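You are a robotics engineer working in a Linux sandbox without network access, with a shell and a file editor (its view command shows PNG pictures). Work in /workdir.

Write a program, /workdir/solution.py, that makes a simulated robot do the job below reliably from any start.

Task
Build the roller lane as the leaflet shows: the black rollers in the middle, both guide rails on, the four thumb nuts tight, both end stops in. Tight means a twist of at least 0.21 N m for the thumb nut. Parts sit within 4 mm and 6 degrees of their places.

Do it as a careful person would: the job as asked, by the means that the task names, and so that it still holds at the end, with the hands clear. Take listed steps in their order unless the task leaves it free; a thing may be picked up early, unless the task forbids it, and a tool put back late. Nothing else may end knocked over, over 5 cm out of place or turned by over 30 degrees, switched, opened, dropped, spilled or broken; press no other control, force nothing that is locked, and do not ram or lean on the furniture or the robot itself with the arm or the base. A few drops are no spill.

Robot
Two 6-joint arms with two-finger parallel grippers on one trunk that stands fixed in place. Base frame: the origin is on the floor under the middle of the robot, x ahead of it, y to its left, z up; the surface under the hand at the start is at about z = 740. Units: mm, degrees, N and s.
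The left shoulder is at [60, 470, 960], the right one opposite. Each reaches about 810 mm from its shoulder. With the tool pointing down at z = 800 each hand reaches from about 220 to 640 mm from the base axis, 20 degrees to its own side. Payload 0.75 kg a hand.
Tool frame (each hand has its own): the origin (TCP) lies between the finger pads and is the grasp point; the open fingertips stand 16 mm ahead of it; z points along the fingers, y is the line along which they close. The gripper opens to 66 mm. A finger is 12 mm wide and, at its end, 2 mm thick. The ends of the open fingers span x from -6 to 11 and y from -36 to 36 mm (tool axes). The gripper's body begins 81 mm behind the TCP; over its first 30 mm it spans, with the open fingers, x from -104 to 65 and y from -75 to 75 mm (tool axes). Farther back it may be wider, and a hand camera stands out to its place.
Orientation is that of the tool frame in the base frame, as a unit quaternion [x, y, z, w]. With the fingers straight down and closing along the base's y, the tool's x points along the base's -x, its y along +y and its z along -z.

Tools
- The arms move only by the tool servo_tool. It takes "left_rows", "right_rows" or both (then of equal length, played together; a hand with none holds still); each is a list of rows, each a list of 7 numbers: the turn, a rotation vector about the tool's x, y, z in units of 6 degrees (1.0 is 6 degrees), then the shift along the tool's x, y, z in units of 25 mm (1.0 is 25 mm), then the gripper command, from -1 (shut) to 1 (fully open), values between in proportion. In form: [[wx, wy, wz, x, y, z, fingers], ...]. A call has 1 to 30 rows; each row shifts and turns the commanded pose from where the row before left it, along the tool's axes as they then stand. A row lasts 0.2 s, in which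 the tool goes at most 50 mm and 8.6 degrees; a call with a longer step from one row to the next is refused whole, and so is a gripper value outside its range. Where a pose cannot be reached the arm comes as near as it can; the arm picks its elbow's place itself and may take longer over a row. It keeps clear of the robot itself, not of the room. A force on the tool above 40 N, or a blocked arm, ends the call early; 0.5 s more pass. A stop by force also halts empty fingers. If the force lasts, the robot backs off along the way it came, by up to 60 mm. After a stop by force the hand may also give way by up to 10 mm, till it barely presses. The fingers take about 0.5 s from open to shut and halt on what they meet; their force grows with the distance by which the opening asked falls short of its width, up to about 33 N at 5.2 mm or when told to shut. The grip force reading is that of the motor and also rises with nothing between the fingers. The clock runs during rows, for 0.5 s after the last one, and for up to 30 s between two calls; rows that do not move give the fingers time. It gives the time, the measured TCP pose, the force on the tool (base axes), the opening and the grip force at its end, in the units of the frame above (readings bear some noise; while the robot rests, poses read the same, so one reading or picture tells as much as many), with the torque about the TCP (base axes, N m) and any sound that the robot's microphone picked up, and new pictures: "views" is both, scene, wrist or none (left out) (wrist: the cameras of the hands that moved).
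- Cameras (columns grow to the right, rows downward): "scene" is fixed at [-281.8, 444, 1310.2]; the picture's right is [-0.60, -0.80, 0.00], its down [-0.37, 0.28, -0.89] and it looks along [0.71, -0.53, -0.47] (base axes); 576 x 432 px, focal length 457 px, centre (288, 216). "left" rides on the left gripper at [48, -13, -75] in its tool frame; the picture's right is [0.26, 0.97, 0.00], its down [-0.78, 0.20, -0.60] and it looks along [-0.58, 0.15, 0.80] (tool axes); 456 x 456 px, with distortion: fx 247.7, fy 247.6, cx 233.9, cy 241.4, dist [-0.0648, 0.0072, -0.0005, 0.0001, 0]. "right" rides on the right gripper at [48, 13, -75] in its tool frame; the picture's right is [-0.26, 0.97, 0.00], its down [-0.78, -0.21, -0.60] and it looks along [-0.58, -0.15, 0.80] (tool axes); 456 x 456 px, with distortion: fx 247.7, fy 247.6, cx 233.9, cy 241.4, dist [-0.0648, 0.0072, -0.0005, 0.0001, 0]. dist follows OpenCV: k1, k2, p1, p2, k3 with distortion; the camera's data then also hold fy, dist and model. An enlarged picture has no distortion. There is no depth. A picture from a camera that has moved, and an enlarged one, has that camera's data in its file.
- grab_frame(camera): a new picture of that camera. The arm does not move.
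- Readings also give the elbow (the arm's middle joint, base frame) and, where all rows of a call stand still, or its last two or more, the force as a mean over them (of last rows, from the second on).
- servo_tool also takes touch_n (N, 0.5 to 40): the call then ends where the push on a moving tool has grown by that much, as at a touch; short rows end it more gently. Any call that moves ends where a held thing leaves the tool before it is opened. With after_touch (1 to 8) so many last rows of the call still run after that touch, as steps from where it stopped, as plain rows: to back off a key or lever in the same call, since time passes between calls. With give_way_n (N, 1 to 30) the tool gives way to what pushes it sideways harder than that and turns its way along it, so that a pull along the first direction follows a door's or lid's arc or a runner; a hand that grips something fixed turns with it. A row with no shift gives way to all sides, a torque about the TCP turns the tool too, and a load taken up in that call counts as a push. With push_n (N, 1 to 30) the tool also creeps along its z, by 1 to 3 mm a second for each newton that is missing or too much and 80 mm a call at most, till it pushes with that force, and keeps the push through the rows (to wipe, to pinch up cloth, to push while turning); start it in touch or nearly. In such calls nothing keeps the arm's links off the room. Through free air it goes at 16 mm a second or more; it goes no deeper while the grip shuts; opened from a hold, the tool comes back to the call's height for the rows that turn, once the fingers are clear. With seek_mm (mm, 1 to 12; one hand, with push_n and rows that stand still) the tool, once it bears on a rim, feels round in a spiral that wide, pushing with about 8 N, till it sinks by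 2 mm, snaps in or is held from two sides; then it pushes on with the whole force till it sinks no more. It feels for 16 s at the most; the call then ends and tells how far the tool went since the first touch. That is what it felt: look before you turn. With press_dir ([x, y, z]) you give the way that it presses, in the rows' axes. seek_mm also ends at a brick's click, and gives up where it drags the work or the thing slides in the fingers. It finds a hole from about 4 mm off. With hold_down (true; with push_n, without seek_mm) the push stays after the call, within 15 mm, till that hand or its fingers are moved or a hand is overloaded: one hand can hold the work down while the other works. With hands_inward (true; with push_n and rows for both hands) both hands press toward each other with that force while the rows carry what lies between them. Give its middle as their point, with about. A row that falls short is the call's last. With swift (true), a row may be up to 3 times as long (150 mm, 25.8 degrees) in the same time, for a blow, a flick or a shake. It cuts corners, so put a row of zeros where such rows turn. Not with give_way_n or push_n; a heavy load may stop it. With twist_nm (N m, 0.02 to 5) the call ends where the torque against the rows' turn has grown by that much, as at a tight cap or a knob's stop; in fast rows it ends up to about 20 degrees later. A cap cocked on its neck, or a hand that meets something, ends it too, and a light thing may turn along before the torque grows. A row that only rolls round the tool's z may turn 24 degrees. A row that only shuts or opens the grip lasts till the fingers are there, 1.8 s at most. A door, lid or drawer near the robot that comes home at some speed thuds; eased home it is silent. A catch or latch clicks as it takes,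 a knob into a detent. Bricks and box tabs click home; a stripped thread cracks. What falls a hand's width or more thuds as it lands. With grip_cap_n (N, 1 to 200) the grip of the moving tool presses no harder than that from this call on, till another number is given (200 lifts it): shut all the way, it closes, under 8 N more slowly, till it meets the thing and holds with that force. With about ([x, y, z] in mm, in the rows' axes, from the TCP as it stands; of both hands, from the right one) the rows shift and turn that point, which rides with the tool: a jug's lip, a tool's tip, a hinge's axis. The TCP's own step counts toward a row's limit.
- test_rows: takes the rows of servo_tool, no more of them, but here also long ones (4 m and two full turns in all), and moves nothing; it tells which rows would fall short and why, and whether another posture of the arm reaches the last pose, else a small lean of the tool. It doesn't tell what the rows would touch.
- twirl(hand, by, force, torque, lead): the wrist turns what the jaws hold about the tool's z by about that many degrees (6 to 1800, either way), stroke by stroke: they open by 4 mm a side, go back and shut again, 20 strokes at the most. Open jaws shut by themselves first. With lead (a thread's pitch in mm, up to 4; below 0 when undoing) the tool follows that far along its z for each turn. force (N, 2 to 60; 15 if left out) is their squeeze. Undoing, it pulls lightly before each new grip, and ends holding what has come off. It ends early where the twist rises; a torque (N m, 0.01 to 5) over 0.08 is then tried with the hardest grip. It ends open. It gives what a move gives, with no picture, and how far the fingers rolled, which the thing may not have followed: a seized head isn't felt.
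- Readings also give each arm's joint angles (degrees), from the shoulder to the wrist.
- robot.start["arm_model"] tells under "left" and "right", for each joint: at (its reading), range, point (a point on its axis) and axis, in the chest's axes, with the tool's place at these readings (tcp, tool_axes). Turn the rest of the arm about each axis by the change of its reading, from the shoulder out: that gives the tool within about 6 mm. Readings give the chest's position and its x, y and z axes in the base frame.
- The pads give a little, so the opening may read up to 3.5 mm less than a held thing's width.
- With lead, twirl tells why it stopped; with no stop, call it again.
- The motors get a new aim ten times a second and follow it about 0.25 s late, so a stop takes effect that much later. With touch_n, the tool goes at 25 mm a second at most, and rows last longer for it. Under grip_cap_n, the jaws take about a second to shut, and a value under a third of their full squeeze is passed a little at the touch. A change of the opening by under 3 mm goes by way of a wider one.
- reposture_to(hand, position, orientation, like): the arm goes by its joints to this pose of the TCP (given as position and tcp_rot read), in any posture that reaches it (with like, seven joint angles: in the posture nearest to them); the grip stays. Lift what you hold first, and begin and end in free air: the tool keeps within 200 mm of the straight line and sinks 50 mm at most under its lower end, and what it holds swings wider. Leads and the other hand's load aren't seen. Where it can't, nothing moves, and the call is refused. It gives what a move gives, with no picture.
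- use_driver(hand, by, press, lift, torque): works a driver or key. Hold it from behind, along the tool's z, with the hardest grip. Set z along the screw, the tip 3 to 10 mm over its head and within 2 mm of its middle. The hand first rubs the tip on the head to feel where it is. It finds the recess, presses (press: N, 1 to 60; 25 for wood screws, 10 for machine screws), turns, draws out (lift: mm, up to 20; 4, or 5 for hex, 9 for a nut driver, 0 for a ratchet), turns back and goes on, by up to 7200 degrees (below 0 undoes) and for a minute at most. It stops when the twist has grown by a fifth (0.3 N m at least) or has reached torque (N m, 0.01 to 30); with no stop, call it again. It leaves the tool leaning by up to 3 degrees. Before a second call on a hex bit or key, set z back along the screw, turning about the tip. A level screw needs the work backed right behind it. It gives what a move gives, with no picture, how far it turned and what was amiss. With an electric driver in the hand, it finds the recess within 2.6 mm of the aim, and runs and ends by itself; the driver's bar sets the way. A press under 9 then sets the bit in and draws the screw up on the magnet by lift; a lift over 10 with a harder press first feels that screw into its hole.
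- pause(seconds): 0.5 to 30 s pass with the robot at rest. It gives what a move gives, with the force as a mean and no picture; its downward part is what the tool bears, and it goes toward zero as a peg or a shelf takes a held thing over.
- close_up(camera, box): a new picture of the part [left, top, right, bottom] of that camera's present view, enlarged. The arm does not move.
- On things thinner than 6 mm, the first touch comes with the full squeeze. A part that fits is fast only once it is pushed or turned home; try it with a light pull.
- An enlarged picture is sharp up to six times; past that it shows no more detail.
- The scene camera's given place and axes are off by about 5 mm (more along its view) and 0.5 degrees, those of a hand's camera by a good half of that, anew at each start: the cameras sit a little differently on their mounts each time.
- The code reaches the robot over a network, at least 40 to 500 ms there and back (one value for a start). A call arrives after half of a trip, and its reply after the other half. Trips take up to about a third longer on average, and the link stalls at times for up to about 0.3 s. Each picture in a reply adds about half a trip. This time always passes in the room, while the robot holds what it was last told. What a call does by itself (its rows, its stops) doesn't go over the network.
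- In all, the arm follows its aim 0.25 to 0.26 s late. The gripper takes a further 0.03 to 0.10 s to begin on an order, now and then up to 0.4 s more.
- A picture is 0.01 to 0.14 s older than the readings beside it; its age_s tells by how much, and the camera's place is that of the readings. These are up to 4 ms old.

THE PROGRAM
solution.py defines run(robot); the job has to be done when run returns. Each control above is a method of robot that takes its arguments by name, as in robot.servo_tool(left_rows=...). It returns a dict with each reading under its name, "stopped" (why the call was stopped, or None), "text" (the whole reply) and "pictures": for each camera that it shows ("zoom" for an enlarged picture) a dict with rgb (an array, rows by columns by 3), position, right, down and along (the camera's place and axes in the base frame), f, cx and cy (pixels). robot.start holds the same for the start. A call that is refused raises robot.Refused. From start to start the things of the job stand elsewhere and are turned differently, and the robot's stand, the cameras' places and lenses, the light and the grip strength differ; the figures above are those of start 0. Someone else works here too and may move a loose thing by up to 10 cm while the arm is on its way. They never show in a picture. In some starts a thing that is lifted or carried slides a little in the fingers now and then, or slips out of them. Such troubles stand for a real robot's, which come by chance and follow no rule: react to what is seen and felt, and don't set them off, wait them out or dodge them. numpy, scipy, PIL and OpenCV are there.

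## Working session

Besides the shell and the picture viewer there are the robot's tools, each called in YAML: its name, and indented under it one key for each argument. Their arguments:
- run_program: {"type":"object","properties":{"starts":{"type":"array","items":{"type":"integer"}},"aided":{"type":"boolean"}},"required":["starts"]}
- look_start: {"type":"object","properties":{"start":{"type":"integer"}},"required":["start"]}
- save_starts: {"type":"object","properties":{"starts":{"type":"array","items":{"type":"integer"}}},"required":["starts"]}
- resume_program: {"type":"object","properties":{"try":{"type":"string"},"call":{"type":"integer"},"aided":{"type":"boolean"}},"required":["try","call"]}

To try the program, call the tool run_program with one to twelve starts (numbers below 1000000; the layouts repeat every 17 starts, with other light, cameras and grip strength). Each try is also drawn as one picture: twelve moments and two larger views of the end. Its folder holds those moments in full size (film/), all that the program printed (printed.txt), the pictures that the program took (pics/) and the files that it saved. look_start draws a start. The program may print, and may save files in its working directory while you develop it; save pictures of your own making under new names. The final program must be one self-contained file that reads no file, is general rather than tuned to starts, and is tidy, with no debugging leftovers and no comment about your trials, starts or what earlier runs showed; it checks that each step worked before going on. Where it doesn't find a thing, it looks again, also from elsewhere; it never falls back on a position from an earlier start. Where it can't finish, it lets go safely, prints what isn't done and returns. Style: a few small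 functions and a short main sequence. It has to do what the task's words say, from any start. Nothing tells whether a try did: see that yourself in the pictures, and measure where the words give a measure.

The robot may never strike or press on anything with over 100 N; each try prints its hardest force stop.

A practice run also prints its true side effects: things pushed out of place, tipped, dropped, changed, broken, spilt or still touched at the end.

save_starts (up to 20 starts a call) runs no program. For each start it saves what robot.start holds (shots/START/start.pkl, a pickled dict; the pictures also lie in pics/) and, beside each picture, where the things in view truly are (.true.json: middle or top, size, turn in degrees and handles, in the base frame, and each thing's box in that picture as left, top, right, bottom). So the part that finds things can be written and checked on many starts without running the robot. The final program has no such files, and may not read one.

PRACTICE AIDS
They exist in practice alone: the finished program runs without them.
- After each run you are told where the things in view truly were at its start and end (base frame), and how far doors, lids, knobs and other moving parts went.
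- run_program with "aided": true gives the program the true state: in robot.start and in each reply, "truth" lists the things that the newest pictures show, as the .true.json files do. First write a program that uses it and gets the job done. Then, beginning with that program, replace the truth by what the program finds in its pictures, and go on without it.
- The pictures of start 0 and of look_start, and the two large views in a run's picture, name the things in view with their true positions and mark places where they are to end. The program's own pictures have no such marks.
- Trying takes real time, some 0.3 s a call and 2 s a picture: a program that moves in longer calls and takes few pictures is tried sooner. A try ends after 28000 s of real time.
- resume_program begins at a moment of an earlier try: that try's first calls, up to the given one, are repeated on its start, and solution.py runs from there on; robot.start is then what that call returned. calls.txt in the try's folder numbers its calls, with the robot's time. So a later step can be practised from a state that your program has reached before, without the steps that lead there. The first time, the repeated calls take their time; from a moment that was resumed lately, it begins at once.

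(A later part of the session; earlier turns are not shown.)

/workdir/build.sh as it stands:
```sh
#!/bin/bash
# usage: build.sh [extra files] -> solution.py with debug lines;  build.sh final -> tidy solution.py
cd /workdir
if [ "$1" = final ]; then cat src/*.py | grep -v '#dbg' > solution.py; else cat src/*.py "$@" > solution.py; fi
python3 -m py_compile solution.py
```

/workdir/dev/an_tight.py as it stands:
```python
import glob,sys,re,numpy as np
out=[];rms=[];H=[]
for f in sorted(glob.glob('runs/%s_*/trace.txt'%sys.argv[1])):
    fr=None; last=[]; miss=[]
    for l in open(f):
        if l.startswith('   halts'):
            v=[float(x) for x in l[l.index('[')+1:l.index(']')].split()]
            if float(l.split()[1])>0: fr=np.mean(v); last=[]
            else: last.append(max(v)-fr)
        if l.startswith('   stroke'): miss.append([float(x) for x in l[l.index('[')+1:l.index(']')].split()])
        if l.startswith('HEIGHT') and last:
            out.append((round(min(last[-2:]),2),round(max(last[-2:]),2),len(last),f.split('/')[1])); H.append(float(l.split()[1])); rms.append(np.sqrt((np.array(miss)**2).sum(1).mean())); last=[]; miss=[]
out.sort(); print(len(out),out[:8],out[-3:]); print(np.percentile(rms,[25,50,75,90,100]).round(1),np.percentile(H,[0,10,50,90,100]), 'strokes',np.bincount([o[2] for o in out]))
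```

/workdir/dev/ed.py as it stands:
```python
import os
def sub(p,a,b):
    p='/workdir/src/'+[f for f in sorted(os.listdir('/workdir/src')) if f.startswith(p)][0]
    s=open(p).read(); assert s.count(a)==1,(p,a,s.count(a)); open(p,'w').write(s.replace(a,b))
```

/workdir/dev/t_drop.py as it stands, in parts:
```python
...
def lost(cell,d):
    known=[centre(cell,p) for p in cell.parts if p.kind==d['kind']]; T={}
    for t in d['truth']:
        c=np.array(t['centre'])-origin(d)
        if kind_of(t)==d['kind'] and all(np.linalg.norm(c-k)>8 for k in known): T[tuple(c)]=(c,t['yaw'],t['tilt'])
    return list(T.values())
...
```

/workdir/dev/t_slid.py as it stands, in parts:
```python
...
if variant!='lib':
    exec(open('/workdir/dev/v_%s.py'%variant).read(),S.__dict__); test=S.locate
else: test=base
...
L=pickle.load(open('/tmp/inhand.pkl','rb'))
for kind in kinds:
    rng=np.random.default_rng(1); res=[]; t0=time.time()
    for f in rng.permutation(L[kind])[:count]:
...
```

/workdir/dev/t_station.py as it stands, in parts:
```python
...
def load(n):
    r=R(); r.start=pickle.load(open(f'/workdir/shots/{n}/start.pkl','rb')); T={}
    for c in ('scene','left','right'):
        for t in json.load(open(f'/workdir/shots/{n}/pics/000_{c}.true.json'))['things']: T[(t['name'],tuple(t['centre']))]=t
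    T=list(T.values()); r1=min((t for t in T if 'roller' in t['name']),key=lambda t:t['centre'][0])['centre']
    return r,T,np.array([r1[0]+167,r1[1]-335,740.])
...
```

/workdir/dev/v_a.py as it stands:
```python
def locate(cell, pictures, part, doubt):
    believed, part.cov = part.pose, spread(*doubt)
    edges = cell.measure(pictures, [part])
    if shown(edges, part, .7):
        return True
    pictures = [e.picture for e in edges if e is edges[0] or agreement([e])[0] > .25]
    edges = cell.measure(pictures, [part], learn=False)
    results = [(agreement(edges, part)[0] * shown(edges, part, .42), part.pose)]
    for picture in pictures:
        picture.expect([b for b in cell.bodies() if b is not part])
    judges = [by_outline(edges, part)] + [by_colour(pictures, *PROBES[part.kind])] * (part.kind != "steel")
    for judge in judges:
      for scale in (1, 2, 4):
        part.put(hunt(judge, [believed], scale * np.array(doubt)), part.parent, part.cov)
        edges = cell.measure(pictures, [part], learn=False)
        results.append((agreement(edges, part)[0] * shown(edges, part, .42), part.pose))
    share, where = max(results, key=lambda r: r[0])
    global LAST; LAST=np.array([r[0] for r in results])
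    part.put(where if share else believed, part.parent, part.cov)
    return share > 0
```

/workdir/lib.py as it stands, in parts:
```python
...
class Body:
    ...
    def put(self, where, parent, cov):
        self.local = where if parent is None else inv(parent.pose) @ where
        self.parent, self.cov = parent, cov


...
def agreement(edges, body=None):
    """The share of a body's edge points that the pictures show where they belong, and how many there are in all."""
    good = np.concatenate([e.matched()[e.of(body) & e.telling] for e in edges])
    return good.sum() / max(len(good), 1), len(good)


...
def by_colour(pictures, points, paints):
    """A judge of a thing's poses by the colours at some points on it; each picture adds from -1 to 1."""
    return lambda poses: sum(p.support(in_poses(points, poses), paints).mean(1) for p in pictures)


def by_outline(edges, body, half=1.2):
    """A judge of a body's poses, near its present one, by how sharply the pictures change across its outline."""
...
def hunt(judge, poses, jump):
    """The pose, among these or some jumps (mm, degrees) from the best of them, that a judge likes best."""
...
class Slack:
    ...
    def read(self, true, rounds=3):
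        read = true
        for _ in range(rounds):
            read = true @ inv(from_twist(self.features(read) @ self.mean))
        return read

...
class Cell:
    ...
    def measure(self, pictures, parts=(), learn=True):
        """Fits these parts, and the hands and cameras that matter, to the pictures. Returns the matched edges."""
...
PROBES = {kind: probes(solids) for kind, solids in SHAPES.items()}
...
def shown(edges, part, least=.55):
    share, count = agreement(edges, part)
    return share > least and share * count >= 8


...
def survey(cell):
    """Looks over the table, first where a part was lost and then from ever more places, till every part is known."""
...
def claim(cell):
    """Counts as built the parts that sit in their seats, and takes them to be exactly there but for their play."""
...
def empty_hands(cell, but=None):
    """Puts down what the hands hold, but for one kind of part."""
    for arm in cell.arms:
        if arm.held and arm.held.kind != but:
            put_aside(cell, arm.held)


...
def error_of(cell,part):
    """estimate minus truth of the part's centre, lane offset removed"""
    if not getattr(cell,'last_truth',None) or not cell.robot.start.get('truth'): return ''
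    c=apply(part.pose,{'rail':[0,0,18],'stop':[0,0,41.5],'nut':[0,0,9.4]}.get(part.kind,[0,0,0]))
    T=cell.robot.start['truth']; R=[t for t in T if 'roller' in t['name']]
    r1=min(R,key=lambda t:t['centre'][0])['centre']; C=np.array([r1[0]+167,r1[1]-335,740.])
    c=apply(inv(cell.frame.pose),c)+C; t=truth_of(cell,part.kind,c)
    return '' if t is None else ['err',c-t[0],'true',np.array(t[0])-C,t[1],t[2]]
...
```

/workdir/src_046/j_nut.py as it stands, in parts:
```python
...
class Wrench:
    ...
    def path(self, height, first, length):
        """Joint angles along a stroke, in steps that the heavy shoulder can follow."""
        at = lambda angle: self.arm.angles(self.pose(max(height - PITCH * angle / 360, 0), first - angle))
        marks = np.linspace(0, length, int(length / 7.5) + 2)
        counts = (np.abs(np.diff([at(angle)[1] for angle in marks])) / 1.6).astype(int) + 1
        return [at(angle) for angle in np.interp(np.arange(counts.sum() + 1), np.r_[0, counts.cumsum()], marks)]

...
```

```bash
cd /workdir; python3 - <<'E'
s=open('dev/v_a.py').read()
a=s.index('    judges = '); b=s.index('    share, where')
T='''    for scale in %s:
      for judge in [by_outline(outline, part, %s)] + [by_colour(pictures, *PROBES[part.kind])] * (part.kind != "steel"):
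        part.put(hunt(judge, [believed], scale * np.array(doubt)), part.parent, part.cov)
        edges = cell.measure(pictures, [part], learn=False)
        results.append((agreement(edges, part)[0] * shown(edges, part, .42), part.pose))
'''
for n,args in dict(b=('(1, 2, 4)','1.2 * scale'),c=('(1, 2, 4)','.6 + .6 * scale')).items():
    open('dev/v_%s.py'%n,'w').write(s[:a]+'    outline = edges\n'+T%args+s[b:])
t=open('dev/t_slid.py').read()
t=t.replace("for kind in kinds:\n","""REAL=[f for f in L['stop'] if 'start613' in f and 1041<int(f.split('_')[-2])<1128]; L['stop']=[f for f in L['stop'] if not('start613' in f and 1041<int(f.split('_')[-2]))]
if 'stop' in kinds:
    for f in REAL:
        cell,pics,part,d=load(f); ok=test(cell,pics,part,d['doubt']); print('   real',ok,S.error_of(cell,part)[1],getattr(S,'LAST',''))
for kind in kinds:
""")
open('dev/t_slid.py','w').write(t)
E
(python3 dev/t_slid.py b stop,black,steel 45 v > /tmp/a.txt & python3 dev/t_slid.py c stop,black,steel 45 v > /tmp/b.txt; wait); cat /tmp/a.txt /tmp/b.txt
```

```text
   real True [-0.06 -1.32 -0.23] [0.   0.43 0.   0.79 0.   0.8  0.  ]
   real True [0.39 0.34 0.18] [0.   0.   0.   0.87 0.   0.84 0.  ]
   real True [-0.05  0.36  0.07] [0.   0.88 0.   0.87 0.   0.84 0.  ]
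   real True [-0.1   0.26  0.15] [0.   0.45 0.   0.84 0.   0.85 0.  ]
   real True [-0.03  0.23  0.45] [0.   0.   0.   0.86 0.   0.87 0.  ]
   real True [-0.16  0.18 -0.03] [0.   0.   0.   0.86 0.   0.86 0.  ]
   real True [0.01 0.31 0.56] [0.   0.   0.   0.85 0.   0.85 0.  ]
   real True [0.24 0.14 0.73] [0.   0.   0.   0.89 0.   0.91 0.  ]
   real True [-0.15  1.14 -0.28] [0.   0.93 0.   0.91 0.   0.   0.  ]
   real True [ 0.12  0.47 -0.16] [0.   0.78 0.   0.94 0.   0.   0.  ]
   WRONG 043_start513/snap_0941_locate.pkl [ -9. -14.   0.] 6.3 [ 1.  0.  6.  0. -0.  0.] 
   WRONG 046_start623/snap_0845_locate.pkl [  9. -11. -18.] 3.1 [ 1. -0.  2. -0. -1.  0.] [0.76 0.79 0.75 0.   0.77 0.   0.76]
   WRONG 043_start520/snap_0871_locate.pkl [-13. -15.   2.] 8.7 [-2.  0.  6.  1.  2. -0.] 
b stop {'good': 42, 'lost': 0, 'WRONG': 3} 2.0 s each
   lost 043_start514/snap_0111_locate.pkl [-15. -10. -24.] 59.2 [  5.  -0.  22.  -0. -24.  -0.] [0. 0. 0. 0. 0. 0. 0.]
b black {'good': 44, 'lost': 1, 'WRONG': 0} 2.0 s each
   WRONG 043_start515/snap_0046_locate.pkl [21. -8.  0.] 11.2 [-10.   0.   4.  -0.  -1.   1.] [0.   0.55 0.49 0.  ]
   WRONG 046_start614/snap_0052_locate.pkl [-13.  -6. -21.] 7.4 [ 0.  3.  2.  3. -2.  2.] [0.   0.   0.44 0.45]
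   lost 046_start612/snap_0087_locate.pkl [-10.  -3.  22.] 38.7 [ 4. -0.  3. -0. 22.  2.] [0. 0. 0. 0.]
   lost 043_start521/snap_0070_locate.pkl [-16.  -4.   4.] 21.5 [12. -2. 12. -0.  3. -1.] [0. 0. 0. 0.]
   WRONG 043_start523/snap_0088_locate.pkl [-16.  -7.   2.] 4.0 [-4. -0.  1. -4.  0.  0.] [0.   0.   0.81 0.7 ]
b steel {'good': 40, 'lost': 2, 'WRONG': 3} 1.6 s each
   real True [-0.24 -0.25  0.92] [0.   0.43 0.   0.79 0.   0.79 0.  ]
   real True [0.41 0.32 0.15] [0.   0.   0.   0.87 0.   0.87 0.  ]
   real True [-0.03  0.32  0.01] [0.   0.88 0.   0.87 0.   0.88 0.  ]
   real True [-0.03  0.2   0.07] [0.   0.45 0.   0.85 0.   0.85 0.  ]
   real True [-0.07  0.28  0.53] [0.   0.   0.   0.86 0.   0.87 0.  ]
   real True [-0.16  0.18 -0.03] [0.   0.   0.   0.86 0.   0.85 0.  ]
   real True [-0.01  0.35  0.59] [0.   0.   0.   0.84 0.   0.86 0.  ]
   real True [0.2  0.23 0.82] [0.   0.   0.   0.88 0.   0.79 0.  ]
   real True [-0.15  1.14 -0.28] [0.   0.93 0.   0.93 0.   0.49 0.  ]
   real True [-0.    0.71 -0.05] [0.   0.78 0.   0.93 0.   0.   0.  ]
   WRONG 043_start513/snap_0941_locate.pkl [ -9. -14.   0.] 6.3 [ 1.  0.  6.  0. -0.  0.] 
   WRONG 046_start623/snap_0845_locate.pkl [  9. -11. -18.] 3.1 [ 1. -0.  2. -0. -1.  0.] [0.76 0.79 0.75 0.77 0.77 0.   0.76]
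   WRONG 043_start520/snap_0871_locate.pkl [-13. -15.   2.] 8.7 [-2.  0.  6.  1.  2. -0.] 
c stop {'good': 42, 'lost': 0, 'WRONG': 3} 2.0 s each
   lost 043_start514/snap_0111_locate.pkl [-15. -10. -24.] 59.2 [  5.  -0.  22.  -0. -24.  -0.] [0. 0. 0. 0. 0. 0. 0.]
c black {'good': 44, 'lost': 1, 'WRONG': 0} 2.0 s each
   WRONG 043_start515/snap_0046_locate.pkl [21. -8.  0.] 5.7 [-5. -0.  1. -8.  1.  0.] [0.   0.55 0.57 0.43]
   WRONG 046_start612/snap_0087_locate.pkl [-10.  -3.  22.] 7.8 [-3.  0.  2. -3.  3. -0.] [0.   0.   0.45 0.  ]
   lost 043_start521/snap_0070_locate.pkl [-16.  -4.   4.] 21.5 [12. -2. 12. -0.  3. -1.] [0. 0. 0. 0.]
c steel {'good': 42, 'lost': 1, 'WRONG': 2} 1.6 s each
```

```bash
cd /workdir; cat src/j_nut.py; python3 - <<'E'
import sys; sys.path.insert(0,'/workdir/dev')
from ed import sub
sub('g_','''    judge = by_outline(edges, part) if part.kind == "steel" else by_colour(pictures, *PROBES[part.kind])
    for scale in (1, 2, 4):
''','''    searches = [(by_outline(edges, part, .6 + .6 * scale), scale) for scale in (1, 2, 4)]
    searches += [(by_colour(pictures, *PROBES[part.kind]), scale) for scale in (1, 2, 4) if part.kind != "steel"]
    for judge, scale in searches:
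''')
sub('c_','def by_outline(edges, body, half=1.2):','def by_outline(edges, body, half):')
E
grep -n "by_outline" src/*
```

```text
# ---------------------------------------------------------------- turning a nut

TIGHT, (NUT_WIDTH, NUT_OPENING) = .21, NUT.jaws()


class Wrench:
    """A hand that turns a nut on its stud, stroke by stroke, by orbiting round it."""

    def __init__(self, arm, home, hold):
        self.arm, self.home, self.hold = arm, home, hold
        self.worth, self.first, self.length = self.best_arc()

    def pose(self, height, angle):
        return shifted(self.home, height * Z) @ pose(rotation=turn(Z, angle)) @ self.hold

    def best_arc(self, step=5):
        """The worth, the first angle and the length of the best stroke: a long one that does not strain the arm."""
        arm, costs = self.arm, []
        nuts = [p for p in arm.cell.parts if gap(p.pose, self.home)[0] < 20]
        obstacles = arm.cell.obstacles(arm, nuts, with_other=False)
        for angle in range(0, 360, step):
            low, high = self.pose(0, angle), self.pose(14, angle)
            cost = max(arm.strain(low), arm.strain(high)) + abs(joints(arm.shoulder, low)[5]) / 4000
            room = arm.clearance(low, obstacles, NUT_OPENING) if cost < 1.25 else 0
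            costs.append(cost + .3 / room if room > 1 else np.inf)
        along = np.array([np.roll(costs, k) for k in range(130 // step + 1)]).T
        return max((step * n / (1 + met[:n + 1].max() + met[:n + 1].mean()), step * k, step * n)
                   for k, met in enumerate(along) for n in range(3, len(met)))

    def path(self, height, first, length):
        """Joint angles along a stroke, in steps that the heavy shoulder can follow."""
        at = lambda angle: self.arm.angles(self.pose(max(height - PITCH * angle / 360, 0), first - angle))
        marks = np.linspace(0, length, int(length / 7.5) + 2)
        counts = (np.abs(np.diff([at(angle)[1] for angle in marks])) / 1.6).astype(int) + 1
        return [at(angle) for angle in np.interp(np.arange(counts.sum() + 1), np.r_[0, counts.cumsum()], marks)]

    def stroke(self, height, length, width=0.0, halting=False):
        """Grips the nut, turns it clockwise, lets go and swings back. Returns the twists at its halts and its end."""
        arm, first, wide = self.arm, self.first - (self.length - length) / 2, NUT_OPENING
        path = self.path(height, first, length)
        start, again = self.pose(max(height, 0), first), self.pose(max(height - PITCH * length / 360, 0), first)
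        if np.linalg.norm(arm.miss(start, [PAD])) > 2.2 or gap(arm.goal, start)[1] > 3:
            slide(arm, start, wide)
            arm.settle(start, 2.2, tries=4)
        twists = []
        for leg in [path[:1] * 3 + path[1:2]] + [[q] for q in path[2:]] if halting else [path[:1] * 3 + path[1:]]:
            if arm.play(leg, width) or abs(arm.opening - max(width, NUT_WIDTH)) > 4.5:
                raise Trouble("the fingers lost the nut")
            twists.append(arm.torque[2])
        gripped, twist = arm.opening, max(twists)  #dbg
        if halting: trace("   halts", width, twists)  #dbg
        trace("   stroke h %.1f len %d op %.1f twist %.2f lag %.1f" % (height, length, gripped, twist, to_twist(self.pose(height, first - length) @ inv(arm.pose))[5]), arm.miss(self.pose(max(height, 0), first - length), [PAD])[0])  #dbg
        unwound = np.r_[path[-1][:5], arm.q[5]]
        if arm.play([unwound] * 3 + path[-2:0:-1] + [arm.angles(again)], wide):
            raise Trouble("the fingers caught on the nut")
        arm.correct(again, [PAD], .5, shoulder_cost=2.5)
        return twists

    def run_down(self, height):
        """Turns the nut down from a height, at last in short strokes. Tells whether it then resists as if tight."""
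        short, twist, resisted = min(44, self.length), 0, 0
        while height > 3 or (height > -.3 and twist < 1.2 * TIGHT):
            length = self.length if height > .7 else short
            twist = self.stroke(height, length)[0]
            height -= PITCH * length / 360
        friction = np.mean(self.stroke(8, short, NUT_OPENING, halting=True))
        for _ in range(8):
            resisted = resisted + 1 if max(self.stroke(height, short, halting=True)) - friction > TIGHT else 0
            if resisted == 2:
                return True
        return False

    def inspect(self, nut):
        """Looks, from just above it, how high the nut is over its seat."""
        arm, above = self.arm, self.pose(nut.position[2] - self.home[2, 3] + 22, self.first - self.length / 2)
        if gap(arm.goal, above)[0] < 40:
            slide(arm, shifted(arm.goal, (above[2, 3] - arm.goal[2, 3]) * Z))
        else:
            travel(arm, above)
        if not locate(arm.cell, close_looks(arm, nut, helped=False), nut, (.5, .5, 3, .5, .5, .1)):
            arm.cell.forget(nut)
            raise Trouble("the nut is not seen on its stud")
        height = nut.position[2] - self.home[2, 3]
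        trace("HEIGHT", height, error_of(arm.cell, nut))  #dbg
        nut.put(shifted(self.home, max(height, 0) * Z), nut.parent, nut.cov)
        return height


def tighten(cell, seat):
    """Runs a nut down its stud till it sits on the rail and resists with the twist that is asked for."""
    nut, home = cell.built[seat], cell.frame.pose @ seat.local
    options = [(Wrench(arm, home, hold), cost) for arm in cell.arms for cost, hold in NUT.grips]
    wrench = max(options, key=lambda o: o[0].worth / (1 + cell.whim() + o[1] / 8))[0]
    if not wrench.worth:
        raise Trouble(f"no hand can turn the {seat.name}")
    trace("WRENCH", wrench.arm.name, wrench.first, wrench.length, np.degrees(np.arcsin(wrench.hold[0, 2])), "call", cell.n)  #dbg
    park(wrench.arm.other)
    wrench.arm.width = NUT_OPENING
    height = wrench.inspect(nut)
    travel(wrench.arm, wrench.pose(height + 22, wrench.first))
    wrench.arm.settle(wrench.pose(height + 22, wrench.first), 1.5)
    resists = wrench.run_down(height)
    nut.put(home, nut.parent, nut.cov)
    if wrench.inspect(nut) > 2.2 or not resists:
        raise Trouble(f"the {seat.name} is not tight yet")
    cell.tight.add(seat)
src/c_vision.py:339:def by_outline(edges, body, half):
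src/g_find.py:243:    searches = [(by_outline(edges, part, .6 + .6 * scale), scale) for scale in (1, 2, 4)]
```

```bash
cd /workdir; python3 - <<'E'
import sys; sys.path.insert(0,'/workdir/dev')
from ed import sub
sub('k_','''    """Draws the hands away from the work, and finds again what was lost."""''','''    """Draws the hands away from the work, finds again what was lost, and puts down what keeps giving trouble."""''')
sub('k_','''            survey(cell)
        claim(cell)
''','''            survey(cell)
        claim(cell)
    if cell.setbacks % 3 == 0:
        empty_hands(cell)
''')
sub('k_','if cell.setbacks > 7:','if cell.setbacks > 8:')
E
./build.sh dev/tools.py; cp solution.py lib.py; rm -rf src_047; cp -r src src_047; (python3 dev/t_slid.py lib stop,rail 25 > /tmp/a.txt & python3 dev/t_slid.py lib nut 30 > /tmp/b.txt; python3 dev/fake.py 1 >> /tmp/b.txt; wait); cat /tmp/a.txt /tmp/b.txt; python3 dev/an_tight.py 046 | tail -15
```

```text
   real True [-0.24 -0.25  0.92] 
   real True [0.41 0.32 0.15] 
   real True [-0.03  0.32  0.01] 
   real True [-0.03  0.2   0.07] 
   real True [-0.07  0.28  0.53] 
   real True [-0.16  0.18 -0.03] 
   real True [-0.01  0.35  0.59] 
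   real True [0.2  0.23 0.82] 
   real True [-0.15  1.14 -0.28] 
   real True [-0.    0.71 -0.05] 
lib stop {'good': 24, 'lost': 0, 'WRONG': 1} 1.7 s each
lib rail {'good': 24, 'lost': 0, 'WRONG': 1} 1.7 s each
lib nut {'good': 30, 'lost': 0, 'WRONG': 0} 1.0 s each
1 The roller lane is built.
48 [(np.float64(0.23), np.float64(0.4), 3, '046_start623'), (np.float64(0.29), np.float64(0.42), 2, '046_start624'), (np.float64(0.31), np.float64(0.39), 2, '046_start615'), (np.float64(0.32), np.float64(0.36), 2, '046_start615'), (np.float64(0.33), np.float64(0.38), 2, '046_start615'), (np.float64(0.34), np.float64(0.35), 2, '046_start615'), (np.float64(0.36), np.float64(0.42), 2, '046_start607'), (np.float64(0.38), np.float64(0.4), 2, '046_start614')] [(np.float64(0.54), np.float64(0.62), 2, '046_start627'), (np.float64(0.58), np.float64(0.68), 2, '046_start628'), (np.float64(0.59), np.float64(0.64), 2, '046_start627')]
[1.1 1.3 1.7 2.1 2.3] [-0.75  -0.32   0.025  0.229  0.64 ] strokes [ 0  0 45  1  0  2]
```

run_program:
  starts: [630,631,632,633,634,635,636,637,639,642,647,659]
  aided: true

```text
start 630: the program ran to its end; ended at 2322 s after 1131 calls; force stops 0; side effects: none; picture: runs/047_start630/film.png
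truly, at the start (base frame, mm): short steel roller middle [428.0, 285.0, 771.0], turned 180.0 degrees; short rubber roller middle [584.0, 285.0, 771.0], turned 180.0 degrees; short rubber roller middle [662.0, 285.0, 771.0], turned 180.0 degrees; short steel roller middle [506.0, 285.0, 771.0], turned 180.0 degrees; guide rail middle [383.0, -40.0, 758.0], turned -93.0 degrees; guide rail middle [453.0, -74.0, 758.0], turned -87.0 degrees; end stop middle [602.0, -390.0, 786.0], turned 0.0 degrees; end stop middle [658.0, -390.0, 786.0], turned 0.0 degrees; thumb nut middle [384.0, -428.0, 749.0], turned 161.0 degrees; thumb nut middle [401.0, -523.0, 749.0], turned -93.0 degrees; thumb nut middle [373.0, -269.0, 749.0], turned -75.0 degrees; thumb nut middle [454.0, -281.0, 749.0], turned -3.0 degrees
truly, at the end (base frame, mm): short steel roller middle [597.0, 62.0, 794.0], turned -90.0 degrees; short rubber roller middle [596.0, -88.0, 794.0], turned 90.0 degrees; short rubber roller middle [596.0, -12.0, 794.0], turned -90.0 degrees; short steel roller middle [595.0, -163.0, 794.0], turned 90.0 degrees; guide rail middle [684.0, -51.0, 818.0], turned -90.0 degrees; guide rail middle [504.0, -49.0, 818.0], turned -90.0 degrees; end stop middle [596.0, 139.0, 794.0], turned 90.0 degrees; end stop middle [595.0, -240.0, 794.0], turned -90.0 degrees; thumb nut middle [685.0, 100.0, 813.0], turned -110.0 degrees; thumb nut middle [505.0, 100.0, 813.0], turned -87.0 degrees; thumb nut middle [505.0, -200.0, 813.0], turned -172.0 degrees; thumb nut middle [685.0, -200.0, 813.0], turned -139.0 degrees
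The roller lane is built.

start 631: the program ran to its end; ended at 1843 s after 1030 calls; force stops 0; side effects: none; picture: runs/047_start631/film.png
truly, at the start (base frame, mm): short steel roller middle [378.0, 235.0, 771.0], turned 180.0 degrees; short rubber roller middle [534.0, 235.0, 771.0], turned 180.0 degrees; short rubber roller middle [612.0, 235.0, 771.0], turned 180.0 degrees; short steel roller middle [456.0, 235.0, 771.0], turned 180.0 degrees; guide rail middle [311.0, -87.0, 758.0], turned -91.0 degrees; guide rail middle [398.0, -148.0, 758.0], turned -89.0 degrees; end stop middle [552.0, -440.0, 786.0], turned 0.0 degrees; end stop middle [608.0, -440.0, 786.0], turned 0.0 degrees; thumb nut middle [318.0, -468.0, 749.0], turned 94.0 degrees; thumb nut middle [404.0, -392.0, 755.0], turned -155.0 degrees; thumb nut middle [476.0, -508.0, 749.0], turned -67.0 degrees; thumb nut middle [306.0, -339.0, 749.0], turned 67.0 degrees
truly, at the end (base frame, mm): short steel roller middle [546.0, 12.0, 794.0], turned -90.0 degrees; short rubber roller middle [544.0, -137.0, 794.0], turned -90.0 degrees; short rubber roller middle [546.0, -63.0, 794.0], turned -90.0 degrees; short steel roller middle [546.0, -213.0, 794.0], turned 90.0 degrees; guide rail middle [455.0, -100.0, 818.0], turned -90.0 degrees; guide rail middle [634.0, -100.0, 818.0], turned -90.0 degrees; end stop middle [546.0, 89.0, 794.0], turned 90.0 degrees; end stop middle [546.0, -290.0, 794.0], turned -90.0 degrees; thumb nut middle [635.0, -250.0, 813.0], turned -43.0 degrees; thumb nut middle [455.0, -250.0, 813.0], turned 176.0 degrees; thumb nut middle [455.0, 50.0, 813.0], turned -157.0 degrees; thumb nut middle [635.0, 50.0, 813.0], turned -34.0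 degrees
The roller lane is built.

start 632: the program ran to its end; ended at 2096 s after 1049 calls; force stops 0; side effects: none; picture: runs/047_start632/film.png
truly, at the start (base frame, mm): short steel roller middle [428.0, 285.0, 771.0], turned 180.0 degrees; short rubber roller middle [584.0, 285.0, 771.0], turned 180.0 degrees; short rubber roller middle [662.0, 285.0, 771.0], turned 180.0 degrees; short steel roller middle [506.0, 285.0, 771.0], turned 180.0 degrees; guide rail middle [375.0, -9.0, 758.0], turned -88.0 degrees; guide rail middle [438.0, -40.0, 758.0], turned -90.0 degrees; end stop middle [602.0, -390.0, 786.0], turned 0.0 degrees; end stop middle [658.0, -390.0, 786.0], turned 0.0 degrees; thumb nut middle [427.0, -429.0, 750.0], turned 72.0 degrees; thumb nut middle [387.0, -487.0, 749.0], turned 6.0 degrees; thumb nut middle [367.0, -393.0, 749.0], turned 129.0 degrees; thumb nut middle [371.0, -229.0, 749.0], turned -174.0 degrees
truly, at the end (base frame, mm): short steel roller middle [595.0, 62.0, 794.0], turned -90.0 degrees; short rubber roller middle [596.0, -87.0, 794.0], turned 90.0 degrees; short rubber roller middle [595.0, -12.0, 794.0], turned -90.0 degrees; short steel roller middle [593.0, -163.0, 794.0], turned 90.0 degrees; guide rail middle [684.0, -51.0, 818.0], turned -90.0 degrees; guide rail middle [506.0, -49.0, 818.0], turned -90.0 degrees; end stop middle [596.0, 139.0, 794.0], turned 90.0 degrees; end stop middle [595.0, -240.0, 794.0], turned -90.0 degrees; thumb nut middle [685.0, -200.0, 813.0], turned -52.0 degrees; thumb nut middle [685.0, 100.0, 813.0], turned -31.0 degrees; thumb nut middle [505.0, -200.0, 813.0], turned 52.0 degrees; thumb nut middle [505.0, 100.0, 813.0], turned -131.0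 degrees
The roller lane is built.

start 633: the program ran to its end; ended at 2262 s after 1024 calls; force stops 0; side effects: none; picture: runs/047_start633/film.png
truly, at the start (base frame, mm): short steel roller middle [378.0, 285.0, 771.0], turned 180.0 degrees; short rubber roller middle [534.0, 285.0, 771.0], turned 180.0 degrees; short rubber roller middle [612.0, 285.0, 771.0], turned 180.0 degrees; short steel roller middle [456.0, 285.0, 771.0], turned 180.0 degrees; guide rail middle [324.0, -13.0, 758.0], turned -86.0 degrees; guide rail middle [402.0, -10.0, 758.0], turned -89.0 degrees; end stop middle [552.0, -390.0, 786.0], turned 0.0 degrees; end stop middle [608.0, -390.0, 786.0], turned 0.0 degrees; thumb nut middle [346.0, -221.0, 749.0], turned 175.0 degrees; thumb nut middle [445.0, -506.0, 749.0], turned -55.0 degrees; thumb nut middle [309.0, -378.0, 749.0], turned 74.0 degrees; thumb nut middle [415.0, -353.0, 755.0], turned 119.0 degrees
truly, at the end (base frame, mm): short steel roller middle [544.0, 63.0, 794.0], turned -90.0 degrees; short rubber roller middle [544.0, -87.0, 794.0], turned -90.0 degrees; short rubber roller middle [545.0, -13.0, 794.0], turned -90.0 degrees; short steel roller middle [544.0, -162.0, 794.0], turned -90.0 degrees; guide rail middle [634.0, -50.0, 818.0], turned -90.0 degrees; guide rail middle [455.0, -50.0, 818.0], turned -90.0 degrees; end stop middle [546.0, 141.0, 794.0], turned 90.0 degrees; end stop middle [545.0, -240.0, 794.0], turned 90.0 degrees; thumb nut middle [455.0, 100.0, 813.0], turned -144.0 degrees; thumb nut middle [455.0, -200.0, 813.0], turned 40.0 degrees; thumb nut middle [635.0, 100.0, 813.0], turned -70.0 degrees; thumb nut middle [635.0, -200.0, 813.0], turned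 149.0 degrees
The roller lane is built.

start 634: the program ran to its end; ended at 2017 s after 1019 calls; force stops 0; side effects: none; picture: runs/047_start634/film.png
truly, at the start (base frame, mm): short steel roller middle [328.0, 235.0, 771.0], turned 180.0 degrees; short rubber roller middle [484.0, 235.0, 771.0], turned 180.0 degrees; short rubber roller middle [562.0, 235.0, 771.0], turned 180.0 degrees; short steel roller middle [406.0, 235.0, 771.0], turned 180.0 degrees; guide rail middle [281.0, -141.0, 758.0], turned -86.0 degrees; guide rail middle [355.0, -110.0, 758.0], turned -93.0 degrees; end stop middle [502.0, -440.0, 786.0], turned 0.0 degrees; end stop middle [558.0, -440.0, 786.0], turned 0.0 degrees; thumb nut middle [378.0, -323.0, 749.0], turned -118.0 degrees; thumb nut middle [266.0, -349.0, 749.0], turned -108.0 degrees; thumb nut middle [380.0, -422.0, 755.0], turned 160.0 degrees; thumb nut middle [354.0, -515.0, 749.0], turned 23.0 degrees
truly, at the end (base frame, mm): short steel roller middle [496.0, 12.0, 794.0], turned -90.0 degrees; short rubber roller middle [494.0, -137.0, 794.0], turned -90.0 degrees; short rubber roller middle [495.0, -63.0, 794.0], turned -90.0 degrees; short steel roller middle [496.0, -212.0, 794.0], turned -90.0 degrees; guide rail middle [584.0, -99.0, 818.0], turned 90.0 degrees; guide rail middle [405.0, -99.0, 818.0], turned -90.0 degrees; end stop middle [496.0, 90.0, 794.0], turned 90.0 degrees; end stop middle [495.0, -290.0, 794.0], turned -90.0 degrees; thumb nut middle [405.0, 50.0, 813.0], turned 131.0 degrees; thumb nut middle [405.0, -250.0, 813.0], turned 81.0 degrees; thumb nut middle [585.0, -250.0, 813.0], turned 25.0 degrees; thumb nut middle [585.0, 50.0, 813.0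], turned 102.0 degrees; leaflet middle [735.0, -223.0, 873.0], turned -97.0 degrees
The roller lane is built.

start 635: the program ran to its end; ended at 1933 s after 932 calls; force stops 0; side effects: none; picture: runs/047_start635/film.png
truly, at the start (base frame, mm): short steel roller middle [328.0, 385.0, 771.0], turned 180.0 degrees; short rubber roller middle [484.0, 385.0, 771.0], turned 180.0 degrees; short rubber roller middle [562.0, 385.0, 771.0], turned 180.0 degrees; short steel roller middle [406.0, 385.0, 771.0], turned 180.0 degrees; guide rail middle [284.0, 92.0, 758.0], turned 97.0 degrees; guide rail middle [350.0, 75.0, 758.0], turned -91.0 degrees; end stop middle [502.0, -290.0, 786.0], turned 0.0 degrees; end stop middle [558.0, -290.0, 786.0], turned 0.0 degrees; thumb nut middle [296.0, -297.0, 750.0], turned 84.0 degrees; thumb nut middle [321.0, -148.0, 749.0], turned 40.0 degrees; thumb nut middle [273.0, -223.0, 749.0], turned 177.0 degrees; thumb nut middle [379.0, -387.0, 749.0], turned -133.0 degrees
truly, at the end (base frame, mm): short steel roller middle [494.0, -63.0, 794.0], turned -90.0 degrees; short rubber roller middle [495.0, 12.0, 794.0], turned -90.0 degrees; short rubber roller middle [494.0, 87.0, 794.0], turned 90.0 degrees; short steel roller middle [495.0, 163.0, 794.0], turned -90.0 degrees; guide rail middle [585.0, 49.0, 818.0], turned -90.0 degrees; guide rail middle [406.0, 49.0, 818.0], turned -90.0 degrees; end stop middle [496.0, 239.0, 794.0], turned 90.0 degrees; end stop middle [495.0, -140.0, 794.0], turned -90.0 degrees; thumb nut middle [405.0, 200.0, 813.0], turned 71.0 degrees; thumb nut middle [405.0, -100.0, 813.0], turned 12.0 degrees; thumb nut middle [585.0, 200.0, 813.0], turned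 148.0 degrees; thumb nut middle [585.0, -100.0, 813.0], turned 124.0 degrees
The roller lane is built.

start 636: the program ran to its end; ended at 1965 s after 948 calls; force stops 0; side effects: none; picture: runs/047_start636/film.png
truly, at the start (base frame, mm): short steel roller middle [328.0, 335.0, 771.0], turned -180.0 degrees; short rubber roller middle [484.0, 335.0, 771.0], turned -180.0 degrees; short rubber roller middle [562.0, 335.0, 771.0], turned -180.0 degrees; short steel roller middle [406.0, 335.0, 771.0], turned -180.0 degrees; guide rail middle [282.0, 40.0, 758.0], turned -87.0 degrees; guide rail middle [336.0, -3.0, 758.0], turned -92.0 degrees; end stop middle [502.0, -340.0, 786.0], turned 0.0 degrees; end stop middle [558.0, -340.0, 786.0], turned 0.0 degrees; thumb nut middle [348.0, -497.0, 749.0], turned -81.0 degrees; thumb nut middle [273.0, -188.0, 749.0], turned 113.0 degrees; thumb nut middle [273.0, -367.0, 749.0], turned -3.0 degrees; thumb nut middle [270.0, -285.0, 749.0], turned -51.0 degrees
truly, at the end (base frame, mm): short steel roller middle [495.0, 113.0, 794.0], turned -90.0 degrees; short rubber roller middle [496.0, -38.0, 794.0], turned -90.0 degrees; short rubber roller middle [496.0, 37.0, 794.0], turned -90.0 degrees; short steel roller middle [496.0, -113.0, 794.0], turned -90.0 degrees; guide rail middle [405.0, -1.0, 818.0], turned 90.0 degrees; guide rail middle [585.0, 1.0, 818.0], turned -90.0 degrees; end stop middle [495.0, 190.0, 794.0], turned 90.0 degrees; end stop middle [496.0, -190.0, 794.0], turned -90.0 degrees; thumb nut middle [405.0, 150.0, 813.0], turned 39.0 degrees; thumb nut middle [405.0, -150.0, 813.0], turned -2.0 degrees; thumb nut middle [585.0, 150.0, 813.0], turned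 20.0 degrees; thumb nut middle [585.0, -150.0, 813.0], turned 126.0 degrees
The roller lane is built.

start 637: the program ran to its end; ended at 1936 s after 1074 calls; force stops 0; side effects: none; picture: runs/047_start637/film.png
truly, at the start (base frame, mm): short steel roller middle [378.0, 335.0, 771.0], turned 180.0 degrees; short rubber roller middle [534.0, 335.0, 771.0], turned 180.0 degrees; short rubber roller middle [612.0, 335.0, 771.0], turned 180.0 degrees; short steel roller middle [456.0, 335.0, 771.0], turned 180.0 degrees; guide rail middle [324.0, -85.0, 758.0], turned 95.0 degrees; guide rail middle [387.0, -27.0, 758.0], turned -90.0 degrees; end stop middle [552.0, -340.0, 786.0], turned 0.0 degrees; end stop middle [608.0, -340.0, 786.0], turned 0.0 degrees; thumb nut middle [461.0, -490.0, 749.0], turned 139.0 degrees; thumb nut middle [415.0, -322.0, 755.0], turned 114.0 degrees; thumb nut middle [489.0, -427.0, 749.0], turned 82.0 degrees; thumb nut middle [514.0, -203.0, 749.0], turned 3.0 degrees
truly, at the end (base frame, mm): short steel roller middle [544.0, 113.0, 794.0], turned -90.0 degrees; short rubber roller middle [547.0, -37.0, 794.0], turned -90.0 degrees; short rubber roller middle [544.0, 37.0, 794.0], turned -90.0 degrees; short steel roller middle [545.0, -112.0, 794.0], turned -90.0 degrees; guide rail middle [455.0, 0.0, 818.0], turned 90.0 degrees; guide rail middle [634.0, 0.0, 818.0], turned -90.0 degrees; end stop middle [546.0, 189.0, 794.0], turned 90.0 degrees; end stop middle [546.0, -189.0, 794.0], turned -90.0 degrees; thumb nut middle [455.0, -150.0, 813.0], turned 107.0 degrees; thumb nut middle [455.0, 150.0, 813.0], turned 116.0 degrees; thumb nut middle [635.0, 150.0, 813.0], turned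 -138.0 degrees; thumb nut middle [635.0, -150.0, 813.0], turned -18.0 degrees
The roller lane is built.

start 639: the program ran to its end; ended at 1899 s after 972 calls; force stops 0; side effects: none; picture: runs/047_start639/film.png
truly, at the start (base frame, mm): short steel roller middle [378.0, 385.0, 771.0], turned 180.0 degrees; short rubber roller middle [534.0, 385.0, 771.0], turned 180.0 degrees; short rubber roller middle [612.0, 385.0, 771.0], turned 180.0 degrees; short steel roller middle [456.0, 385.0, 771.0], turned 180.0 degrees; guide rail middle [321.0, 41.0, 758.0], turned -88.0 degrees; guide rail middle [394.0, 84.0, 758.0], turned -93.0 degrees; end stop middle [552.0, -290.0, 786.0], turned 0.0 degrees; end stop middle [608.0, -290.0, 786.0], turned 0.0 degrees; thumb nut middle [360.0, -178.0, 749.0], turned 56.0 degrees; thumb nut middle [355.0, -385.0, 749.0], turned -168.0 degrees; thumb nut middle [411.0, -371.0, 749.0], turned -97.0 degrees; thumb nut middle [572.0, 55.0, 749.0], turned 23.0 degrees
truly, at the end (base frame, mm): short steel roller middle [544.0, -62.0, 794.0], turned -90.0 degrees; short rubber roller middle [545.0, 13.0, 794.0], turned -90.0 degrees; short rubber roller middle [544.0, 87.0, 794.0], turned -90.0 degrees; short steel roller middle [545.0, 163.0, 794.0], turned -90.0 degrees; guide rail middle [635.0, 49.0, 818.0], turned -90.0 degrees; guide rail middle [455.0, 49.0, 818.0], turned -90.0 degrees; end stop middle [546.0, 240.0, 794.0], turned 90.0 degrees; end stop middle [546.0, -139.0, 794.0], turned -90.0 degrees; thumb nut middle [455.0, 200.0, 813.0], turned -73.0 degrees; thumb nut middle [455.0, -100.0, 813.0], turned 121.0 degrees; thumb nut middle [635.0, -100.0, 813.0], turned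 -46.0 degrees; thumb nut middle [635.0, 200.0, 813.0], turned 40.0 degrees
The roller lane is built.

start 642: the program ran to its end; ended at 2021 s after 1096 calls; force stops 0; side effects: none; picture: runs/047_start642/film.png
truly, at the start (base frame, mm): short steel roller middle [428.0, 385.0, 771.0], turned -180.0 degrees; short rubber roller middle [584.0, 385.0, 771.0], turned -180.0 degrees; short rubber roller middle [662.0, 385.0, 771.0], turned -180.0 degrees; short steel roller middle [506.0, 385.0, 771.0], turned -180.0 degrees; guide rail middle [380.0, 90.0, 758.0], turned -80.0 degrees; guide rail middle [463.0, 103.0, 758.0], turned 89.0 degrees; end stop middle [602.0, -290.0, 786.0], turned 0.0 degrees; end stop middle [658.0, -290.0, 786.0], turned 0.0 degrees; thumb nut middle [412.0, -405.0, 749.0], turned -35.0 degrees; thumb nut middle [448.0, -164.0, 749.0], turned -17.0 degrees; thumb nut middle [386.0, -158.0, 749.0], turned 87.0 degrees; thumb nut middle [594.0, 69.0, 749.0], turned 63.0 degrees
truly, at the end (base frame, mm): short steel roller middle [594.0, -62.0, 794.0], turned 90.0 degrees; short rubber roller middle [597.0, 12.0, 794.0], turned -90.0 degrees; short rubber roller middle [595.0, 87.0, 794.0], turned -90.0 degrees; short steel roller middle [595.0, 162.0, 794.0], turned 90.0 degrees; guide rail middle [684.0, 51.0, 818.0], turned -90.0 degrees; guide rail middle [505.0, 50.0, 818.0], turned 90.0 degrees; end stop middle [596.0, 239.0, 794.0], turned 90.0 degrees; end stop middle [595.0, -139.0, 794.0], turned -90.0 degrees; thumb nut middle [505.0, -100.0, 813.0], turned -37.0 degrees; thumb nut middle [505.0, 200.0, 813.0], turned -65.0 degrees; thumb nut middle [685.0, -100.0, 813.0], turned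 -62.0 degrees; thumb nut middle [685.0, 200.0, 813.0], turned 59.0 degrees
The roller lane is built.

start 647: the program ran to its end; ended at 2066 s after 1113 calls; force stops 0; side effects: none; picture: runs/047_start647/film.png
truly, at the start (base frame, mm): short steel roller middle [428.0, 285.0, 771.0], turned 180.0 degrees; short rubber roller middle [584.0, 285.0, 771.0], turned 180.0 degrees; short rubber roller middle [662.0, 285.0, 771.0], turned 180.0 degrees; short steel roller middle [506.0, 285.0, 771.0], turned 180.0 degrees; guide rail middle [383.0, -40.0, 758.0], turned -93.0 degrees; guide rail middle [453.0, -74.0, 758.0], turned -87.0 degrees; end stop middle [602.0, -390.0, 786.0], turned 0.0 degrees; end stop middle [658.0, -390.0, 786.0], turned 0.0 degrees; thumb nut middle [384.0, -428.0, 749.0], turned 161.0 degrees; thumb nut middle [401.0, -523.0, 749.0], turned -93.0 degrees; thumb nut middle [373.0, -269.0, 749.0], turned -75.0 degrees; thumb nut middle [454.0, -281.0, 749.0], turned -3.0 degrees
truly, at the end (base frame, mm): short steel roller middle [596.0, 62.0, 794.0], turned -90.0 degrees; short rubber roller middle [595.0, -88.0, 794.0], turned 90.0 degrees; short rubber roller middle [596.0, -13.0, 794.0], turned -90.0 degrees; short steel roller middle [595.0, -163.0, 794.0], turned 90.0 degrees; guide rail middle [684.0, -50.0, 818.0], turned -90.0 degrees; guide rail middle [505.0, -49.0, 818.0], turned -90.0 degrees; end stop middle [596.0, 139.0, 794.0], turned 90.0 degrees; end stop middle [596.0, -241.0, 794.0], turned -90.0 degrees; thumb nut middle [685.0, 100.0, 813.0], turned -129.0 degrees; thumb nut middle [505.0, 100.0, 813.0], turned -129.0 degrees; thumb nut middle [505.0, -200.0, 813.0],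 turned -101.0 degrees; thumb nut middle [685.0, -200.0, 813.0], turned -140.0 degrees
The roller lane is built.

start 659: the program ran to its end; ended at 2359 s after 1180 calls; force stops 0; side effects: none; picture: runs/047_start659/film.png
truly, at the start (base frame, mm): short steel roller middle [428.0, 385.0, 771.0], turned -180.0 degrees; short rubber roller middle [584.0, 385.0, 771.0], turned -180.0 degrees; short rubber roller middle [662.0, 385.0, 771.0], turned -180.0 degrees; short steel roller middle [506.0, 385.0, 771.0], turned -180.0 degrees; guide rail middle [380.0, 90.0, 758.0], turned -80.0 degrees; guide rail middle [463.0, 103.0, 758.0], turned 89.0 degrees; end stop middle [602.0, -290.0, 786.0], turned 0.0 degrees; end stop middle [658.0, -290.0, 786.0], turned 0.0 degrees; thumb nut middle [412.0, -405.0, 749.0], turned -35.0 degrees; thumb nut middle [448.0, -164.0, 749.0], turned -17.0 degrees; thumb nut middle [386.0, -158.0, 749.0], turned 87.0 degrees; thumb nut middle [594.0, 69.0, 749.0], turned 63.0 degrees
truly, at the end (base frame, mm): short steel roller middle [593.0, -62.0, 794.0], turned 90.0 degrees; short rubber roller middle [595.0, 12.0, 794.0], turned -90.0 degrees; short rubber roller middle [594.0, 87.0, 794.0], turned -90.0 degrees; short steel roller middle [594.0, 163.0, 794.0], turned -90.0 degrees; guide rail middle [684.0, 51.0, 818.0], turned -90.0 degrees; guide rail middle [505.0, 51.0, 818.0], turned 90.0 degrees; end stop middle [596.0, 239.0, 794.0], turned 90.0 degrees; end stop middle [595.0, -139.0, 794.0], turned -90.0 degrees; thumb nut middle [505.0, 200.0, 813.0], turned -43.0 degrees; thumb nut middle [685.0, -100.0, 813.0], turned 66.0 degrees; thumb nut middle [505.0, -100.0, 813.0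], turned -102.0 degrees; thumb nut middle [685.0, 200.0, 813.0], turned 64.0 degrees
The roller lane is built.
```

```bash
cd /workdir; for d in runs/047_*; do echo "== $d $(grep -c hunted $d/trace.txt)"; grep -E "TROUBLE|STOP|CRASH|REACH.*servo" $d/trace.txt | cut -c1-170; done; cat dev/an_tight.py; python3 dev/an_tight.py 047; grep -E "WRENCH|halts|HEIGHT" runs/046_start623/trace.txt
```

```text
== runs/047_start630 12
== runs/047_start631 0
== runs/047_start632 9
== runs/047_start633 15
== runs/047_start634 3
TROUBLE things are not where they were call 339
== runs/047_start635 0
== runs/047_start636 3
== runs/047_start637 6
TROUBLE things are not where they were call 39
== runs/047_start639 0
== runs/047_start642 0
== runs/047_start647 6
== runs/047_start659 0
   STOP 278 servo_tool stopped in row 9 (left hand): the held thing left the tool; the commanded pose is now the measured one
TROUBLE the left arm was stopped on its way call 280
   STOP 304 servo_tool stopped in row 9 (left hand): the held thing left the tool; the commanded pose is now the measured one
TROUBLE the left arm was stopped on its way call 306
TROUBLE things are not where they were call 872
import glob,sys,re,numpy as np
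out=[];rms=[];H=[]
for f in sorted(glob.glob('runs/%s_*/trace.txt'%sys.argv[1])):
    fr=None; last=[]; miss=[]
    for l in open(f):
        if l.startswith('   halts'):
            v=[float(x) for x in l[l.index('[')+1:l.index(']')].split()]
            if float(l.split()[1])>0: fr=np.mean(v); last=[]
            else: last.append(max(v)-fr)
        if l.startswith('   stroke'): miss.append([float(x) for x in l[l.index('[')+1:l.index(']')].split()])
        if l.startswith('HEIGHT') and last:
            out.append((round(min(last[-2:]),2),round(max(last[-2:]),2),len(last),f.split('/')[1])); H.append(float(l.split()[1])); rms.append(np.sqrt((np.array(miss)**2).sum(1).mean())); last=[]; miss=[]
out.sort(); print(len(out),out[:8],out[-3:]); print(np.percentile(rms,[25,50,75,90,100]).round(1),np.percentile(H,[0,10,50,90,100]), 'strokes',np.bincount([o[2] for o in out]))
48 [(np.float64(0.32), np.float64(0.32), 2, '047_start639'), (np.float64(0.33), np.float64(0.49), 2, '047_start647'), (np.float64(0.36), np.float64(0.36), 2, '047_start639'), (np.float64(0.36), np.float64(0.45), 2, '047_start630'), (np.float64(0.38), np.float64(0.39), 2, '047_start635'), (np.float64(0.38), np.float64(0.39), 2, '047_start647'), (np.float64(0.38), np.float64(0.4), 2, '047_start639'), (np.float64(0.38), np.float64(0.51), 2, '047_start637')] [(np.float64(0.66), np.float64(0.66), 2, '047_start659'), (np.float64(0.66), np.float64(0.74), 2, '047_start636'), (np.float64(0.76), np.float64(0.76), 2, '047_start632')]
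[1.1 1.3 1.6 2.  2.5] [-0.18  -0.09   0.11   0.382  0.64 ] strokes [ 0  0 48]
WRENCH right 95 130 15.00 call 353
HEIGHT 7.53 [err [ 0.21 -0.18 -0.07] true [  90. -150.   81.] 75.00 0]
   halts 40.00 [-0.01 -0.01 -0.04 0.00 0.04 0.02]
   halts 0.00 [0.28 0.21 0.44 0.36 0.31 0.18]
   halts 0.00 [0.25 0.20 0.39 0.37 0.30 0.21]
HEIGHT 0.03 [err [ 0.13 -0.24  0.43] true [  90. -150.   73.] 46.00 0]
WRENCH right 110 130 0.00 call 467
HEIGHT 6.86 [err [ 0.42 -0.17 -0.74] true [ -90. -150.   81.] -3.00 0]
   halts 40.00 [0.01 0.07 0.05 0.06 0.06 0.04]
   halts 0.00 [0.05 0.03 0.01 0.04 0.00 0.05]
   halts 0.00 [0.08 0.11 0.10 0.12 0.22 0.28]
   halts 0.00 [0.24 0.42 0.45 0.35 0.25 0.25]
HEIGHT 0.06 [err [ 0.22 -0.11  0.46] true [ -90. -150.   73.] -28.00 0]
WRENCH left 20 110 35.00 call 621
HEIGHT 7.49 [err [ 0.33  0.19 -0.11] true [ 90. 150.  81.] -17.00 0]
   halts 40.00 [0.06 0.02 -0.03 -0.01 0.03 0.05]
   halts 0.00 [0.23 0.29 0.48 0.33 0.27 0.31]
   halts 0.00 [0.29 0.27 0.44 0.36 0.24 0.27]
HEIGHT 0.16 [err [0.26 0.05 0.56] true [ 90. 150.  73.] -46.00 0]
WRENCH left 20 130 0.00 call 745
HEIGHT 7.78 [err [ 0.23 -0.24  0.18] true [-90. 150.  81.] 154.00 0]
   halts 40.00 [-0.03 -0.02 -0.02 0.03 0.03 -0.03]
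   halts 0.00 [0.20 0.37 0.35 0.31 0.24 0.35]
   halts 0.00 [0.21 0.38 0.39 0.33 0.23 0.28]
HEIGHT 0.26 [err [ 0.17 -0.18  0.66] true [-90. 150.  73.] 128.00 0]
```

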